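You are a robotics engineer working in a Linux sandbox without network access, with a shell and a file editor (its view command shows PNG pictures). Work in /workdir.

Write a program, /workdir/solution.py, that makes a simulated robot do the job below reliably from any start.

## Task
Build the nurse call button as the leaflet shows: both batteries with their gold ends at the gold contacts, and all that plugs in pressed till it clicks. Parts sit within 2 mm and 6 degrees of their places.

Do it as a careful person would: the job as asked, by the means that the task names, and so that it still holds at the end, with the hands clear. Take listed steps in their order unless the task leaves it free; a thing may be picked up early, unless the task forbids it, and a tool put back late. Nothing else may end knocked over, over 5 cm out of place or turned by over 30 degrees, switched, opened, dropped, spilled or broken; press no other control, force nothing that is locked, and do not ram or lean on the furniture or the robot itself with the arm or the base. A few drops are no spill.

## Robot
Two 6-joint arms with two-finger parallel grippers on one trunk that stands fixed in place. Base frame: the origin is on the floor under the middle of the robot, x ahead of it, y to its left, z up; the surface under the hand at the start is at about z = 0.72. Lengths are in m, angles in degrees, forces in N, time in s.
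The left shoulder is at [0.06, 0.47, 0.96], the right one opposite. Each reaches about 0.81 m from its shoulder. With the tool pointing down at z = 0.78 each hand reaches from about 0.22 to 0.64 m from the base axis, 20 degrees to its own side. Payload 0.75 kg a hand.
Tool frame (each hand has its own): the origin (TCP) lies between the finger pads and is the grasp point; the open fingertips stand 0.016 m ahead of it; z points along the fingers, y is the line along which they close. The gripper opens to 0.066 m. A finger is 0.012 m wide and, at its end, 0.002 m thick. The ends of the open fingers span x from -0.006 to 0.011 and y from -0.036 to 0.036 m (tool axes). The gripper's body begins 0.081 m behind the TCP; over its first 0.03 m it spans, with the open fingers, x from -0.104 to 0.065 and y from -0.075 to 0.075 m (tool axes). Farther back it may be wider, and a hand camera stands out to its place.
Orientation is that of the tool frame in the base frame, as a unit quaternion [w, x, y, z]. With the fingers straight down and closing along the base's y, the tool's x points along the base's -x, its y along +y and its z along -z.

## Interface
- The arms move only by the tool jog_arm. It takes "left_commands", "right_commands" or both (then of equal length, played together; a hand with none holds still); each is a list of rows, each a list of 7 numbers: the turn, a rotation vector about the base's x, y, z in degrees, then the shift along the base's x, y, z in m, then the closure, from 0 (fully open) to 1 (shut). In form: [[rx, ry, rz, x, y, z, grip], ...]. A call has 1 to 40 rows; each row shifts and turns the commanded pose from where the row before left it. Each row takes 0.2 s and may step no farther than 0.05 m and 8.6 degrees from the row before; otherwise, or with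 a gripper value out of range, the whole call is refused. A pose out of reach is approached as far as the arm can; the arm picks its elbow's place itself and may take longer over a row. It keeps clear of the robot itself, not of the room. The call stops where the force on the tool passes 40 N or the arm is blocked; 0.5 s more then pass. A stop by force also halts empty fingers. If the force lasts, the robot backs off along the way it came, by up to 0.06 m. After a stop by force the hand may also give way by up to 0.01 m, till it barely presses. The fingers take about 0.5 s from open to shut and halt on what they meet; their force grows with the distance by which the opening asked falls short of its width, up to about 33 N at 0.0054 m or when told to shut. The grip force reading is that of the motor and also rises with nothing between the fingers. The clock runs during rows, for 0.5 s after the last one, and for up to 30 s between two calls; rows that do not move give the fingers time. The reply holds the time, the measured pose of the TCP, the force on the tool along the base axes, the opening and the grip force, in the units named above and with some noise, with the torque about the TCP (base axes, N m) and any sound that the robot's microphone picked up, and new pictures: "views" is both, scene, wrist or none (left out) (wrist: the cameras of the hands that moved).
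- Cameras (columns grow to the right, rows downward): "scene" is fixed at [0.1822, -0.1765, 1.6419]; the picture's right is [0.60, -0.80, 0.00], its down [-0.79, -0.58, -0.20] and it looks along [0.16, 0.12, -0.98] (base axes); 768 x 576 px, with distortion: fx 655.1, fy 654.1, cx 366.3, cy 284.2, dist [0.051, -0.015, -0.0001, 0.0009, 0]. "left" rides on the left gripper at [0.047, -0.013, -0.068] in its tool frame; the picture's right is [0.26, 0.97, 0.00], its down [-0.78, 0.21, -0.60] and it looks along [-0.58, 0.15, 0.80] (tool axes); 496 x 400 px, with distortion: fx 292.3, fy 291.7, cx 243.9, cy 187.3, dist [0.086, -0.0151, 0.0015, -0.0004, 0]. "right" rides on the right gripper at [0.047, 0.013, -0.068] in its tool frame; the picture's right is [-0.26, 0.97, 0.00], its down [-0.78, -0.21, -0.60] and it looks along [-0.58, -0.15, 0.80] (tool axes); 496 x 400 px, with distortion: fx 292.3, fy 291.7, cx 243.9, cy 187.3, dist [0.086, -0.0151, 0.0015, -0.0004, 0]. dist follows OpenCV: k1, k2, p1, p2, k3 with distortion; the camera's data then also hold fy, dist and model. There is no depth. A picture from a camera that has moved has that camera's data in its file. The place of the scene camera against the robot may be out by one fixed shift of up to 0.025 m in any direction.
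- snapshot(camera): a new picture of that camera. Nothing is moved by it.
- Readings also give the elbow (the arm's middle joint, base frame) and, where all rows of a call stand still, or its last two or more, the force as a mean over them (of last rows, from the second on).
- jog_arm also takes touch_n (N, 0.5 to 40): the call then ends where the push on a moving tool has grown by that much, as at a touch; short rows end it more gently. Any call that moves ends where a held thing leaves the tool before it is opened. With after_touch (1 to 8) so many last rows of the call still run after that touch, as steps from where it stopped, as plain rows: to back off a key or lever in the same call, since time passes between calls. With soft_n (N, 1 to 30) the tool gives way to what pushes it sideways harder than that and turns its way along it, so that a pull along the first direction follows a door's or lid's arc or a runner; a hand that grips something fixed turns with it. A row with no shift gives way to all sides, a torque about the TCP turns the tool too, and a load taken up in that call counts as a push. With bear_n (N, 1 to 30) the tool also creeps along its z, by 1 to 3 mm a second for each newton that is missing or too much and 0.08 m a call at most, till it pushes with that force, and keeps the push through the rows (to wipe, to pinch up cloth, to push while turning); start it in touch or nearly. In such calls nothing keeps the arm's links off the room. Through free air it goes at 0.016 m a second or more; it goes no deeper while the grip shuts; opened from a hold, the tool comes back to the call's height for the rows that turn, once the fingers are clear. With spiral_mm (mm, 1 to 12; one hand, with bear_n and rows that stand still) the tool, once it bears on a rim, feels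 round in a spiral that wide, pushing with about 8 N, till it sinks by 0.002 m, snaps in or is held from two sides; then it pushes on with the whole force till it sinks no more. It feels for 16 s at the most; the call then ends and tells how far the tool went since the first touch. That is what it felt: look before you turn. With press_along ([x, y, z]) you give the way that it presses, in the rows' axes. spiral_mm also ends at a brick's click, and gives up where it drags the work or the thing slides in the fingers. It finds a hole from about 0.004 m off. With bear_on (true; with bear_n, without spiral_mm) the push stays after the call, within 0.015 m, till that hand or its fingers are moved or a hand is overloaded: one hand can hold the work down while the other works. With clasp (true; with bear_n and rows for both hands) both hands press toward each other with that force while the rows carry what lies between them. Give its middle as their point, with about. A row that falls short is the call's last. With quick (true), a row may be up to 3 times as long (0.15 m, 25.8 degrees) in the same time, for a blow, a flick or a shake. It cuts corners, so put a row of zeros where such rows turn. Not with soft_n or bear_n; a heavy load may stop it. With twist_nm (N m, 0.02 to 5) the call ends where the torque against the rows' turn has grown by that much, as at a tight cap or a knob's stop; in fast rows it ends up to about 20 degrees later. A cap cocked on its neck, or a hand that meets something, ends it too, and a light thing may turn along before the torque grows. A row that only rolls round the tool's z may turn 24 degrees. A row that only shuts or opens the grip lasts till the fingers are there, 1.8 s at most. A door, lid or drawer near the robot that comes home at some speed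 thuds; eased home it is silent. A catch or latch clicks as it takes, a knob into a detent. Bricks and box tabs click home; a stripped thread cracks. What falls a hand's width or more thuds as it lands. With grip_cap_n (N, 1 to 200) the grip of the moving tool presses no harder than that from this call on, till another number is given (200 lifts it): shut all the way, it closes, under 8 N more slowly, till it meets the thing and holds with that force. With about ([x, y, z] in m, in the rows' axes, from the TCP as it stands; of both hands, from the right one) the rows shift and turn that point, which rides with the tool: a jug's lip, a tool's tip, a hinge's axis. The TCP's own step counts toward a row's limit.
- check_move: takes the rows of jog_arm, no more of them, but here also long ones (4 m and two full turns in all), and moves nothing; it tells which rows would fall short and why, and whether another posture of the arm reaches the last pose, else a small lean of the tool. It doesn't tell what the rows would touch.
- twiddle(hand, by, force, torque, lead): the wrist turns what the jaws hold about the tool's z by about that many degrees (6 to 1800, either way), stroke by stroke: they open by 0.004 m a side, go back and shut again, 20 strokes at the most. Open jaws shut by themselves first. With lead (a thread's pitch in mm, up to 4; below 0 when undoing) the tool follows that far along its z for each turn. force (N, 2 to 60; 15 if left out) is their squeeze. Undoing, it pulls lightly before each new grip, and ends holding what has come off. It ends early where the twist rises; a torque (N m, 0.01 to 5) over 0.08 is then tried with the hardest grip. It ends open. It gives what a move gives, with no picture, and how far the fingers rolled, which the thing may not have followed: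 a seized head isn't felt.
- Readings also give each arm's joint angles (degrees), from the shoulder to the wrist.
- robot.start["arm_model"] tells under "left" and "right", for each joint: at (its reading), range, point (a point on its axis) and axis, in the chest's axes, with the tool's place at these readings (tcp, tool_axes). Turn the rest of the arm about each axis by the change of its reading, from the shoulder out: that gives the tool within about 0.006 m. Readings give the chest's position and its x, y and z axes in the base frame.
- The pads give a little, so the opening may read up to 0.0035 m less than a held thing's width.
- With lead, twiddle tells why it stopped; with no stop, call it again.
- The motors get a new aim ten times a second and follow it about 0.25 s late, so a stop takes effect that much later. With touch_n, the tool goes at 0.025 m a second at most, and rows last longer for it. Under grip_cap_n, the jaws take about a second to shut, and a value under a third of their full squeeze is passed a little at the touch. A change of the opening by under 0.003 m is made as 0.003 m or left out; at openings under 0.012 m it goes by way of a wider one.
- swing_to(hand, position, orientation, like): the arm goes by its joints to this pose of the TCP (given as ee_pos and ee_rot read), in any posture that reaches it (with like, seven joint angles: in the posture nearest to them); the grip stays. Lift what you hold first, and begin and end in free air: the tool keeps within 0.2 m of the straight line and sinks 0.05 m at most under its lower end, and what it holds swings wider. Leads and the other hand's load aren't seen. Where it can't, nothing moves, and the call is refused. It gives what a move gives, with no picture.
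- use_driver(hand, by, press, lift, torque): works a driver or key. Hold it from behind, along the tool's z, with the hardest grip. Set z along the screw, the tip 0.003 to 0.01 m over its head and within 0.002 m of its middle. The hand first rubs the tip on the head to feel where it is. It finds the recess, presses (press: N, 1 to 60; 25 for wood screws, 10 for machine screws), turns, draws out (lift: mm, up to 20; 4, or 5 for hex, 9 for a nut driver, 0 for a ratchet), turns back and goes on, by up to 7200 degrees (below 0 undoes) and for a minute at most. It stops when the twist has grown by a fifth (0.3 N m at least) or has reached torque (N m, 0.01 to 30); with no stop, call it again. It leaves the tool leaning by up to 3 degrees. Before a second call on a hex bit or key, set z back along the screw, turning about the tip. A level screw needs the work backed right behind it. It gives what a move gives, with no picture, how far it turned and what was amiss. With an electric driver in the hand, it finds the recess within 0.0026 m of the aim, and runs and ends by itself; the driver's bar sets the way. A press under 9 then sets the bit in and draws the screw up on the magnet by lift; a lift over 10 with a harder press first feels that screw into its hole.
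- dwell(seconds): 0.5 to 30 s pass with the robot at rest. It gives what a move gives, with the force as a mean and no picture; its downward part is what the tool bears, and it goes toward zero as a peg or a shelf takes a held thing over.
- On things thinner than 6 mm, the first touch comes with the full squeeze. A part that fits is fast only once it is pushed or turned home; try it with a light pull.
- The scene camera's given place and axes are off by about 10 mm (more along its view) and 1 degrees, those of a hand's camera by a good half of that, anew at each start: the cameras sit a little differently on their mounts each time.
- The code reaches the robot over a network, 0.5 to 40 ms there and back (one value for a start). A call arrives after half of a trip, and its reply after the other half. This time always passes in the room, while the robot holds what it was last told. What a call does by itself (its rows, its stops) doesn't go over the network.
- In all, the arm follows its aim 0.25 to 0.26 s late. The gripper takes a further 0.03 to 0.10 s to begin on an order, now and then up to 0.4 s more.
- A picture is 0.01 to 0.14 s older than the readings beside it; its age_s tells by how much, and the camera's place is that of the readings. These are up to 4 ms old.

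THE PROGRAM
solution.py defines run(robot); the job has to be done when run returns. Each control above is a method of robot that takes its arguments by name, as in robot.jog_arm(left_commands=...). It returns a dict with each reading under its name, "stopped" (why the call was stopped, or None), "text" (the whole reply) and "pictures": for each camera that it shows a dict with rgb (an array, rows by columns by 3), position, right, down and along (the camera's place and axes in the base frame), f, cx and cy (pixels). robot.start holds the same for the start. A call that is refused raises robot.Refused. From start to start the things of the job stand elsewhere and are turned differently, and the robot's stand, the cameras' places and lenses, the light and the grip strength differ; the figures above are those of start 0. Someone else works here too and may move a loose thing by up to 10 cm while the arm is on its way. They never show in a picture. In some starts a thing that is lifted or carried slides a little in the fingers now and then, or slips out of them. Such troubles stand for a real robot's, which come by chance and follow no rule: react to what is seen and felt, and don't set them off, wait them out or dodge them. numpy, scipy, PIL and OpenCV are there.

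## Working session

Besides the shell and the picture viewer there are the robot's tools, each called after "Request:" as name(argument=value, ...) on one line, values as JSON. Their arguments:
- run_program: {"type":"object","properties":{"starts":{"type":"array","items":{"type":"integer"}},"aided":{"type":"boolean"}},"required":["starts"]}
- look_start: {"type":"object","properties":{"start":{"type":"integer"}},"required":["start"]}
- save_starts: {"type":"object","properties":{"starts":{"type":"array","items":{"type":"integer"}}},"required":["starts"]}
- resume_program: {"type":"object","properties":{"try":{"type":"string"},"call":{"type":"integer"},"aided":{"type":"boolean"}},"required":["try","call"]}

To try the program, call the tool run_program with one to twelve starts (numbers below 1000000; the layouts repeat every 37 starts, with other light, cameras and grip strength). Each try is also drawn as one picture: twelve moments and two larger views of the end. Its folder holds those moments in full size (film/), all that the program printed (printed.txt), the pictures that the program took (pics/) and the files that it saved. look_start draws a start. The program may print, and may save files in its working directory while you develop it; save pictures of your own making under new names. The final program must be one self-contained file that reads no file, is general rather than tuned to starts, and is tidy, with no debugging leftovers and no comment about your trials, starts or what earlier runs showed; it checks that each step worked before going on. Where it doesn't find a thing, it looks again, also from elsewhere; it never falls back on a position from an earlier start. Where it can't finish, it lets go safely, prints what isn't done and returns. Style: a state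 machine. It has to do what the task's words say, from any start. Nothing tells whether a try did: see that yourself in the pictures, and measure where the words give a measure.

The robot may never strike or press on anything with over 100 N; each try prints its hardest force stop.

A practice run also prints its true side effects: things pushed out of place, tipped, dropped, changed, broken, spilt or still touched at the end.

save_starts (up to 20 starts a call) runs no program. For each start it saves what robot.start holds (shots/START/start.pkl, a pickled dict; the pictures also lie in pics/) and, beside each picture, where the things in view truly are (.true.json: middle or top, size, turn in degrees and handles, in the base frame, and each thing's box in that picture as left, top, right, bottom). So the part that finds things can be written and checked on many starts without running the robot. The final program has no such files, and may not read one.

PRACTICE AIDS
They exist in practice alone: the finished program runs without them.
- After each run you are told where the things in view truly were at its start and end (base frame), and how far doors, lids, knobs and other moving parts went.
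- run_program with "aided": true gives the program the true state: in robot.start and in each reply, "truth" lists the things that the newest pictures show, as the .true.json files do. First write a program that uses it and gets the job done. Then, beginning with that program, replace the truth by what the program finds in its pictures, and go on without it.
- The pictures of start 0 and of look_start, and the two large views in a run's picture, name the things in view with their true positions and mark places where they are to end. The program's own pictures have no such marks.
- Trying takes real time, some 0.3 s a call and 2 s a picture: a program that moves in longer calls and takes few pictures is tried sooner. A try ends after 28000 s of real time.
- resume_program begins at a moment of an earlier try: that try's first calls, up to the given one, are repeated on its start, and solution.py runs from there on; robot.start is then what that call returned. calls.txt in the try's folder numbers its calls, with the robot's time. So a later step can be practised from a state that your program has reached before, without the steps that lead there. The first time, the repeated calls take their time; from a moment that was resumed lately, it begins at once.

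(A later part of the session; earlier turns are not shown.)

Request:
run_program(starts=[1012,1022,1023,1024,1025,1026,1027,1028,1029,1030,1031], aided=false)

```text
start 1012: the program ran to its end; ended at 1237 s after 601 calls; force stops 0; side effects: none; picture: runs/053_start1012/film.png
truly, at the start (base frame, m): circuit board middle [0.445, 0.2, 0.741], turned -90.0 degrees; signal lamp middle [0.282, 0.145, 0.736], turned -162.0 degrees; round buzzer middle [0.305, 0.177, 0.735], turned 97.0 degrees; push switch middle [0.345, 0.111, 0.736], turned 25.0 degrees; radio module middle [0.239, 0.13, 0.735], turned -170.0 degrees; battery cell middle [0.279, -0.169, 0.736], turned 41.0 degrees; battery cell middle [0.339, -0.121, 0.736], turned -77.0 degrees; call unit cover middle [0.29, 0.015, 0.742], turned -90.0 degrees; round call key middle [0.361, -0.185, 0.737], turned -23.0 degrees; lamp lens middle [0.356, -0.235, 0.737], turned -112.0 degrees; call button leaflet middle [0.595, 0.015, 0.853], turned -90.0 degrees; call unit back middle [0.41, 0.015, 0.739], turned -90.0 degrees; purple work board middle [0.36, 0.015, 0.728], turned -90.0 degrees
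truly, at the end (base frame, m): circuit board middle [0.41, 0.043, 0.743], turned -90.0 degrees; push switch middle [0.41, 0.026, 0.748], turned -90.0 degrees; radio module middle [0.405, 0.003, 0.747], turned -87.0 degrees; call unit cover middle [0.409, 0.014, 0.748], turned -90.0 degrees; round call key middle [0.409, 0.026, 0.764], turned 127.0 degrees; lamp lens middle [0.409, 0.078, 0.764], turned 17.0 degrees
Setback: the radio is not where it was.
Setback: the buzzer is not where it was.
Setback: the lamp is not where it was.
The call button is built.

start 1022: the program ran to its end; ended at 1466 s after 772 calls; force stops 0; side effects: none; picture: runs/053_start1022/film.png
truly, at the start (base frame, m): circuit board middle [0.495, 0.2, 0.741], turned -90.0 degrees; signal lamp middle [0.453, 0.22, 0.736], turned 167.0 degrees; round buzzer middle [0.394, 0.037, 0.735], turned -148.0 degrees; push switch middle [0.396, -0.004, 0.736], turned -78.0 degrees; radio module middle [0.336, 0.279, 0.735], turned -5.0 degrees; battery cell middle [0.454, -0.191, 0.736], turned 126.0 degrees; battery cell middle [0.279, -0.051, 0.736], turned 127.0 degrees; call unit cover middle [0.292, 0.086, 0.742], turned -92.0 degrees; round call key middle [0.396, -0.193, 0.737], turned 84.0 degrees; lamp lens middle [0.36, -0.102, 0.737], turned 3.0 degrees; purple work board middle [0.41, 0.015, 0.728], turned -90.0 degrees; call unit back middle [0.46, 0.015, 0.739], turned -90.0 degrees; call button leaflet middle [0.647, 0.016, 0.853], turned -90.0 degrees
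truly, at the end (base frame, m): circuit board middle [0.459, 0.044, 0.743], turned -90.0 degrees; push switch middle [0.459, 0.027, 0.748], turned -90.0 degrees; radio module middle [0.454, 0.004, 0.747], turned 93.0 degrees; call unit cover middle [0.459, 0.014, 0.748], turned -90.0 degrees; round call key middle [0.459, 0.026, 0.764], turned -127.0 degrees; lamp lens middle [0.459, 0.078, 0.764], turned -58.0 degrees
The call button is built.

start 1023: the program ran to its end; ended at 1192 s after 643 calls; force stops 0; side effects: none; picture: runs/053_start1023/film.png
truly, at the start (base frame, m): circuit board middle [0.445, 0.1, 0.741], turned -90.0 degrees; signal lamp middle [0.373, 0.184, 0.736], turned 100.0 degrees; round buzzer middle [0.34, -0.009, 0.735], turned 93.0 degrees; push switch middle [0.401, 0.074, 0.736], turned -137.0 degrees; radio module middle [0.239, 0.144, 0.735], turned -175.0 degrees; battery cell middle [0.35, -0.196, 0.736], turned -114.0 degrees; battery cell middle [0.433, -0.339, 0.736], turned -17.0 degrees; call unit cover middle [0.29, -0.085, 0.742], turned -90.0 degrees; round call key middle [0.252, -0.325, 0.737], turned -144.0 degrees; lamp lens middle [0.36, -0.267, 0.737], turned -176.0 degrees; purple work board middle [0.36, -0.085, 0.728], turned -90.0 degrees; call unit back middle [0.41, -0.085, 0.739], turned -90.0 degrees; call button leaflet middle [0.595, -0.085, 0.853], turned -90.0 degrees
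truly, at the end (base frame, m): push switch middle [0.409, -0.074, 0.748], turned -90.0 degrees; call unit cover middle [0.409, -0.086, 0.748], turned -90.0 degrees; round call key middle [0.409, -0.074, 0.764], turned -85.0 degrees; lamp lens middle [0.409, -0.022, 0.764], turned -93.0 degrees
Setback: the radio is not where it was.
The call button is built.

start 1024: the program ran to its end; ended at 1579 s after 806 calls; force stops 0; side effects: none; picture: runs/053_start1024/film.png
truly, at the start (base frame, m): circuit board middle [0.385, 0.173, 0.741], turned -45.0 degrees; signal lamp middle [0.288, 0.056, 0.736], turned 139.0 degrees; round buzzer middle [0.338, 0.044, 0.735], turned 126.0 degrees; push switch middle [0.411, 0.015, 0.736], turned 81.0 degrees; radio module middle [0.293, -0.06, 0.726], turned -89.0 degrees; battery cell middle [0.681, -0.135, 0.736], turned 168.0 degrees; battery cell middle [0.545, -0.124, 0.736], turned -94.0 degrees; call unit cover middle [0.407, -0.067, 0.742], turned -45.0 degrees; round call key middle [0.443, -0.211, 0.733], turned 3.0 degrees; lamp lens middle [0.565, -0.296, 0.737], turned -146.0 degrees; call unit back middle [0.491, 0.018, 0.739], turned -45.0 degrees; purple work board middle [0.456, -0.018, 0.728], turned -45.0 degrees; call button leaflet middle [0.628, 0.146, 0.853], turned -45.0 degrees
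truly, at the end (base frame, m): call unit cover middle [0.491, 0.018, 0.748], turned -45.0 degrees; round call key middle [0.482, 0.027, 0.764], turned 44.0 degrees; lamp lens middle [0.445, 0.063, 0.764], turned 95.0 degrees
The call button is built.

start 1025: the program ran to its end; ended at 1594 s after 836 calls; force stops 0; side effects: none; picture: runs/053_start1025/film.png
truly, at the start (base frame, m): circuit board middle [0.545, 0.2, 0.741], turned -90.0 degrees; signal lamp middle [0.351, 0.313, 0.727], turned 134.0 degrees; round buzzer middle [0.455, 0.047, 0.735], turned 83.0 degrees; push switch middle [0.421, 0.165, 0.736], turned 83.0 degrees; radio module middle [0.343, 0.133, 0.735], turned 121.0 degrees; battery cell middle [0.537, -0.13, 0.737], turned 116.0 degrees; battery cell middle [0.526, -0.217, 0.736], turned 14.0 degrees; call unit cover middle [0.387, -0.083, 0.742], turned 75.0 degrees; round call key middle [0.315, -0.219, 0.733], turned -51.0 degrees; lamp lens middle [0.609, -0.22, 0.729], turned -88.0 degrees; purple work board middle [0.46, 0.015, 0.728], turned -90.0 degrees; call unit back middle [0.51, 0.015, 0.739], turned -90.0 degrees; call button leaflet middle [0.698, 0.03, 0.853], turned -89.0 degrees
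truly, at the end (base frame, m): call unit cover middle [0.509, 0.016, 0.748], turned -90.0 degrees; round call key middle [0.509, 0.028, 0.764], turned 71.0 degrees; lamp lens middle [0.509, 0.08, 0.764], turned -115.0 degrees
Setback: the scene camera does not show the work board.
The call button is built.

start 1026: the program ran to its end; ended at 1946 s after 930 calls; force stops 0; side effects: none; picture: runs/053_start1026/film.png
truly, at the start (base frame, m): circuit board middle [0.595, 0.25, 0.741], turned -90.0 degrees; signal lamp middle [0.387, 0.395, 0.727], turned -163.0 degrees; round buzzer middle [0.461, 0.252, 0.735], turned 25.0 degrees; push switch middle [0.51, 0.255, 0.736], turned -90.0 degrees; radio module middle [0.5, 0.322, 0.735], turned 159.0 degrees; battery cell middle [0.52, -0.123, 0.736], turned 44.0 degrees; battery cell middle [0.383, -0.105, 0.736], turned -31.0 degrees; call unit cover middle [0.429, 0.114, 0.742], turned 64.0 degrees; round call key middle [0.6, -0.163, 0.737], turned 90.0 degrees; lamp lens middle [0.482, -0.03, 0.737], turned 170.0 degrees; purple work board middle [0.51, 0.065, 0.728], turned -90.0 degrees; call unit back middle [0.56, 0.065, 0.739], turned -90.0 degrees; call button leaflet middle [0.745, 0.065, 0.853], turned -90.0 degrees
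truly, at the end (base frame, m): call unit cover middle [0.561, 0.065, 0.748], turned -90.0 degrees; round call key middle [0.561, 0.077, 0.764], turned 58.0 degrees; lamp lens middle [0.561, 0.129, 0.764], turned -152.0 degrees
Setback: the buzzer is not where it was.
Setback: the part slipped out of the left hand.
The call button is built.

start 1027: the program ran to its end; ended at 1330 s after 670 calls; force stops 0; side effects: none; picture: runs/053_start1027/film.png
truly, at the start (base frame, m): circuit board middle [0.545, 0.15, 0.741], turned -90.0 degrees; signal lamp middle [0.39, 0.071, 0.736], turned -29.0 degrees; round buzzer middle [0.431, 0.137, 0.735], turned 9.0 degrees; push switch middle [0.474, 0.115, 0.736], turned 64.0 degrees; radio module middle [0.356, 0.114, 0.735], turned 151.0 degrees; battery cell middle [0.56, -0.284, 0.736], turned -25.0 degrees; battery cell middle [0.488, -0.24, 0.736], turned 119.0 degrees; call unit cover middle [0.39, -0.035, 0.742], turned -90.0 degrees; round call key middle [0.373, -0.169, 0.737], turned -132.0 degrees; lamp lens middle [0.408, -0.226, 0.737], turned -110.0 degrees; purple work board middle [0.46, -0.035, 0.728], turned -90.0 degrees; call unit back middle [0.51, -0.035, 0.739], turned -90.0 degrees; call button leaflet middle [0.699, -0.024, 0.853], turned -90.0 degrees
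truly, at the end (base frame, m): circuit board middle [0.51, -0.007, 0.743], turned -90.0 degrees; push switch middle [0.51, -0.024, 0.749], turned 91.0 degrees; radio module middle [0.505, -0.047, 0.747], turned 87.0 degrees; call unit cover middle [0.51, -0.036, 0.748], turned -90.0 degrees; round call key middle [0.51, -0.024, 0.764], turned 2.0 degrees; lamp lens middle [0.51, 0.028, 0.764], turned -112.0 degrees
The call button is built.

start 1028: the program ran to its end; ended at 4566 s after 2381 calls; force stops 2, the hardest at 44 N; side effects: none; picture: runs/053_start1028/film.png
truly, at the start (base frame, m): circuit board middle [0.545, 0.2, 0.741], turned -90.0 degrees; signal lamp middle [0.354, 0.28, 0.736], turned 123.0 degrees; round buzzer middle [0.491, 0.138, 0.735], turned -57.0 degrees; push switch middle [0.49, 0.195, 0.736], turned -87.0 degrees; radio module middle [0.312, 0.027, 0.726], turned 66.0 degrees; battery cell middle [0.373, -0.218, 0.736], turned 163.0 degrees; battery cell middle [0.522, -0.234, 0.736], turned -149.0 degrees; call unit cover middle [0.388, 0.062, 0.742], turned -96.0 degrees; round call key middle [0.35, -0.154, 0.737], turned -177.0 degrees; lamp lens middle [0.441, -0.206, 0.737], turned -54.0 degrees; purple work board middle [0.46, 0.015, 0.728], turned -90.0 degrees; call unit back middle [0.51, 0.015, 0.739], turned -90.0 degrees; call button leaflet middle [0.695, 0.015, 0.853], turned -90.0 degrees
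truly, at the end (base frame, m): call unit cover middle [0.509, 0.014, 0.748], turned -90.0 degrees; round call key middle [0.509, 0.026, 0.764], turned -116.0 degrees; lamp lens middle [0.51, 0.078, 0.764], turned 85.0 degrees
Setback: the fingers do not get round the lamp.
Setback: the circuit board is not where it was.
Setback: the lamp is not where it was.
Setback: the lamp does not stand as it should to be pushed home.
Setback: the circuit board is not where it was.
Setback: the lamp is not where it was.
Setback: the lamp is not where it was.
Setback: the lamp does not stand as it should to be pushed home.
Setback: the lamp cannot be brought down there.
Setback: the lamp is not where it was.
Setback: the circuit board is not where it was.
Setback: the circuit board is nowhere to be seen.
Setback: the lamp is not where it was.
Setback: the lamp is not where it was.
Setback: the lamp does not stand as it should to be pushed home.
Setback: the circuit board is not where it was.
Setback: the circuit board is not where it was.
Setback: the lamp is not where it was.
Setback: the fingers did not close on the lamp as they should.
Setback: the lamp does not stand as it should to be pushed home.
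Setback: the circuit board is not where it was.
Setback: the lamp is not where it was.
Setback: the circuit board is not where it was.
Setback: the lamp is not where it was.
Setback: the circuit board is not where it was.
Setback: the lamp does not stand as it should to be pushed home.
Setback: the lamp is not where it was.
Not done: lamp in place, but no click was heard.

start 1029: the program ran to its end; ended at 1399 s after 696 calls; force stops 0; side effects: none; picture: runs/053_start1029/film.png
truly, at the start (base frame, m): circuit board middle [0.545, 0.1, 0.741], turned -90.0 degrees; signal lamp middle [0.347, 0.185, 0.736], turned -79.0 degrees; round buzzer middle [0.453, 0.003, 0.735], turned 147.0 degrees; push switch middle [0.501, 0.1, 0.736], turned -94.0 degrees; radio module middle [0.366, 0.03, 0.735], turned -16.0 degrees; battery cell middle [0.36, -0.2, 0.736], turned -8.0 degrees; battery cell middle [0.355, -0.327, 0.736], turned -64.0 degrees; call unit cover middle [0.39, -0.085, 0.742], turned -90.0 degrees; round call key middle [0.484, -0.33, 0.737], turned -145.0 degrees; lamp lens middle [0.303, -0.115, 0.729], turned 88.0 degrees; purple work board middle [0.46, -0.085, 0.728], turned -90.0 degrees; call unit back middle [0.51, -0.085, 0.739], turned -90.0 degrees; call button leaflet middle [0.699, -0.103, 0.853], turned -91.0 degrees
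truly, at the end (base frame, m): push switch middle [0.509, -0.074, 0.748], turned -90.0 degrees; call unit cover middle [0.509, -0.086, 0.748], turned -90.0 degrees; round call key middle [0.509, -0.074, 0.764], turned 35.0 degrees; lamp lens middle [0.509, -0.022, 0.764], turned 125.0 degrees
Setback: the fingers do not get round the buzzer.
Setback: the fingers do not get round the buzzer.
Setback: the fingers do not get round the buzzer.
The call button is built.

start 1030: the program ran to its end; ended at 1290 s after 689 calls; force stops 0; side effects: none; picture: runs/053_start1030/film.png
truly, at the start (base frame, m): circuit board middle [0.395, 0.15, 0.741], turned -90.0 degrees; signal lamp middle [0.222, 0.211, 0.736], turned 91.0 degrees; round buzzer middle [0.304, -0.017, 0.735], turned 33.0 degrees; push switch middle [0.338, 0.107, 0.736], turned 140.0 degrees; radio module middle [0.285, 0.229, 0.735], turned -118.0 degrees; battery cell middle [0.198, -0.187, 0.736], turned -9.0 degrees; battery cell middle [0.348, -0.238, 0.736], turned -31.0 degrees; call unit cover middle [0.24, -0.035, 0.742], turned -90.0 degrees; round call key middle [0.284, -0.189, 0.737], turned 67.0 degrees; lamp lens middle [0.291, -0.272, 0.737], turned 35.0 degrees; call button leaflet middle [0.545, -0.035, 0.853], turned -90.0 degrees; call unit back middle [0.36, -0.035, 0.739], turned -90.0 degrees; purple work board middle [0.31, -0.035, 0.728], turned -90.0 degrees
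truly, at the end (base frame, m): circuit board middle [0.36, -0.006, 0.743], turned -90.0 degrees; signal lamp middle [0.36, 0.029, 0.748], turned -100.0 degrees; round buzzer middle [0.36, 0.005, 0.747], turned 48.0 degrees; push switch middle [0.36, -0.023, 0.748], turned -90.0 degrees; radio module middle [0.355, -0.046, 0.747], turned -90.0 degrees; call unit cover middle [0.36, -0.035, 0.748], turned -90.0 degrees; round call key middle [0.36, -0.023, 0.764], turned 80.0 degrees; lamp lens middle [0.36, 0.029, 0.764], turned -55.0 degrees
Setback: the part slipped out of the left hand.
Setback: the lamp is not where it was.
Setback: the lens is not where it was.
Setback: the lens is not where it was.
The call button is built.

start 1031: the program ran to its end; ended at 1678 s after 824 calls; force stops 0; side effects: none; picture: runs/053_start1031/film.png
truly, at the start (base frame, m): circuit board middle [0.595, 0.15, 0.741], turned -90.0 degrees; signal lamp middle [0.572, 0.075, 0.736], turned 155.0 degrees; round buzzer middle [0.504, 0.126, 0.735], turned 98.0 degrees; push switch middle [0.51, 0.155, 0.736], turned -90.0 degrees; radio module middle [0.355, 0.136, 0.726], turned 1.0 degrees; battery cell middle [0.56, -0.212, 0.736], turned 48.0 degrees; battery cell middle [0.502, -0.237, 0.736], turned 139.0 degrees; call unit cover middle [0.427, -0.02, 0.742], turned -60.0 degrees; round call key middle [0.365, -0.305, 0.733], turned -108.0 degrees; lamp lens middle [0.399, -0.144, 0.737], turned -146.0 degrees; purple work board middle [0.51, -0.035, 0.728], turned -90.0 degrees; call unit back middle [0.56, -0.035, 0.739], turned -90.0 degrees; call button leaflet middle [0.749, 0.006, 0.853], turned -90.0 degrees
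truly, at the end (base frame, m): circuit board middle [0.559, -0.007, 0.743], turned -90.0 degrees; push switch middle [0.559, -0.024, 0.749], turned -88.0 degrees; radio module middle [0.554, -0.047, 0.747], turned -90.0 degrees; call unit cover middle [0.56, -0.036, 0.748], turned -90.0 degrees; round call key middle [0.559, -0.024, 0.764], turned 85.0 degrees; lamp lens middle [0.559, 0.028, 0.764], turned -36.0 degrees
Setback: the radio is not where it was.
Setback: the radio is not where it was.
Setback: the switch is not where it was.
Setback: the switch is not where it was.
The call button is built.
```

```bash
cd /workdir; cat ver052.txt; cp v/a.png v/a052.png; cmp solution.py tidy_v27.py && echo same; nproc; cat ver.py
```

```text
1012 circ 0.8mm 0°|buzz 0.8mm|lamp 1.1mm|radi 0.3mm 0°|swit 0.6mm 1°|batt 1.1mm 0°|batt 1.0mm 0°
1013 circ 0.4mm 0°|buzz 1.3mm|lamp 1.0mm|radi 0.5mm 1°|swit 0.3mm 0°|batt 0.6mm 1°|batt 0.9mm 1°
1014 circ 0.4mm 0°|buzz 0.4mm|lamp 3.3mm|radi 0.9mm 3°|swit 0.6mm 0°|batt 1.0mm 2°|batt 0.5mm 1°
1015 circ 0.3mm 0°|buzz 0.4mm|lamp 2.1mm|radi 2.5mm 1°|swit 0.5mm 0°|batt 1.4mm 0°|batt 0.4mm 0°
1016 circ 0.2mm 0°|buzz 0.8mm|lamp 2.5mm|radi 0.1mm 1°|swit 0.6mm 1°|batt 0.8mm 0°|batt 1.0mm 0°
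1017 circ 0.3mm 0°|buzz 1.6mm|lamp 1.1mm|radi 1.4mm 1°|swit 0.5mm 1°|batt 0.8mm 1°|batt 1.0mm 0°
1018 circ 0.2mm 0°|buzz 0.4mm|lamp 2.7mm|radi 0.8mm 2°|swit 0.5mm 2°|batt 1.0mm 1°|batt 0.4mm 0°
1019 circ 0.3mm 0°|buzz 0.7mm|lamp 2.7mm|radi 0.7mm 0°|swit 1.1mm 1°|batt 1.0mm 1°|batt 1.9mm 0°
1020 circ 0.6mm 0°|buzz 0.4mm|lamp 3.0mm|radi 1.4mm 1°|swit 1.4mm 1°|batt 1.3mm 1°|batt 1.1mm 0°
1021 circ 0.3mm 0°|buzz 0.9mm|lamp 2.1mm|radi 1.3mm 0°|swit 0.8mm 0°|batt 1.1mm 1°|batt 1.1mm 0°
same
2
from har import *
import sys
TH=job_things(); back,board=TH[2],TH[3]; inner=TH[4:10]
def pics(run): return sorted([f[:-4] for f in glob.glob(f'runs/{run}/pics/*.png') if '/000_' not in f and 'scene' not in f],key=lambda f:int(f.split('/')[-1].split('_')[0]))
def green(f):
    im=cv2.imread(f+'.png').astype(float)+6; b,g,r=im[...,0],im[...,1],im[...,2]
    return ((g>1.35*r)&(g>1.0*b)).sum()
def seat(U,p): return U@p.place if p.host is back else U@board.place@p.place
def dark(v):
    L=cv2.GaussianBlur(v.rgb,(0,0),1.5); m=(L.max(2)<.42*np.percentile(L.max(2),70))&(L[...,2]<1.5*L[...,0])&(L[...,1]<1.3*L[...,0])
    m=cv2.morphologyEx(m.astype(np.uint8),cv2.MORPH_OPEN,np.ones((9,9))); n,lab=cv2.connectedComponents(m)
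    v.hidden=cv2.dilate(np.isin(lab,[k for k in set(lab[-1])|set(lab[200:,0])|set(lab[100:,-1]) if k]).astype(np.uint8),np.ones((5,5)))
def check(run):
    P=pics(run); U0=find_work_board(View(picture(glob.glob(f'runs/{run}/pics/001_scene.png')[0][:-4])))
    G=[green(f) for f in P]; last=max(k for k in range(len(P)) if G[k]>1500); rng=np.random.default_rng(0)
    res={i:[] for i in range(7)}; ims=[]; used=0
    for k in range(last,max(last-26,0),-1):
        if G[k]<900: continue
        v=View(picture(P[k])); dark(v)
        def mv(s,T):
            s=copy.copy(s); s.frame=T@s.frame; return s
        solids=BACK+[mv(s,board.place) for s in BOARD]; pre=[mv(s,seat(pose(),p)) for p in inner for s in p.solids if s.kind!=BALL]
        best=None; c=v.camera[:3,3]
        for t in range(70):
            S=pose(c+rng.normal(0,.007,3),rotation(rng.normal(0,2.5*DEG,3)))@pose(-c)@U0
            r=fit(v,solids+pre,[(MAT,S)],S,info(20,6),(24,14,8,5,3,2),spacing=6)
            if best is None or r.merit>best.merit: best=r
            if best.support>.72 and best.found>100: break
        if best.support<.62: continue
        parts=[(p.solids,seat(best.frame,p)) for p in inner]
        r=fit(v,BACK,[(MAT,best.frame),(BOARD,best.frame@board.place)]+parts,best.frame,info(.7,.4)); U=r.frame
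        for i,p in enumerate([board]+inner):
            T=seat(U,p); oth=[(MAT,U),(BACK,U)]+[(q.solids,seat(U,q)) for q in [board]+inner if q is not p]
            rs=[fit(v,so,oth,T,info((2,2,1.5),(2,2,8)),(5,3,2)) for so in (p.solids,in_glare(p.solids))[:1+(p.name=='switch')]]
            r=rs[0] if rs[0].support>.7 else rs[-1]
            if r.support>.7 and r.found>25: res[i].append(gap(inv(T)@r.frame,pose())/np.r_[[MM]*3,[DEG]*3])
        used+=1; ims.append((v.shows(v.project(apply(U,np.mgrid[-.08:.081:.01,-.025:.026:.01,.015:.016].reshape(3,-1).T))).mean()*(1-.01*used),v,U))
        if used>=9: break
    o=[]
    for i,p in enumerate([board]+inner):
        if not res[i]: o.append(p.name[:4]+' UNSEEN'); continue
        g=np.median(res[i][:3] if p.name=='radio' or p.name=='switch' else res[i],0)
        o.append('%s %.1fmm'%(p.name[:4],norm(g[:3]))+(' %.0f°'%abs(g[5]) if p.name not in('buzzer','lamp') else ''))
    print(run[9:],'|'.join(o),flush=True)
    _,v,U=max(ims,key=lambda x:x[0]); v.hidden*=0
    a=rectify(v,U,-95,95,-36,36,2.2,14); L=cv2.imread(P[-1]+'.png').astype(float); L=(255*(L/np.percentile(L,99.5)).clip(0,1)**.75).astype(np.uint8)
    L=cv2.resize(L,(196,a.shape[0])); return label(np.hstack([a,L]),'','','',run[9:])
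if __name__=='__main__':
    ims=[check(r) for r in sys.argv[2:]]; sheet(ims,1,sys.argv[1])
```

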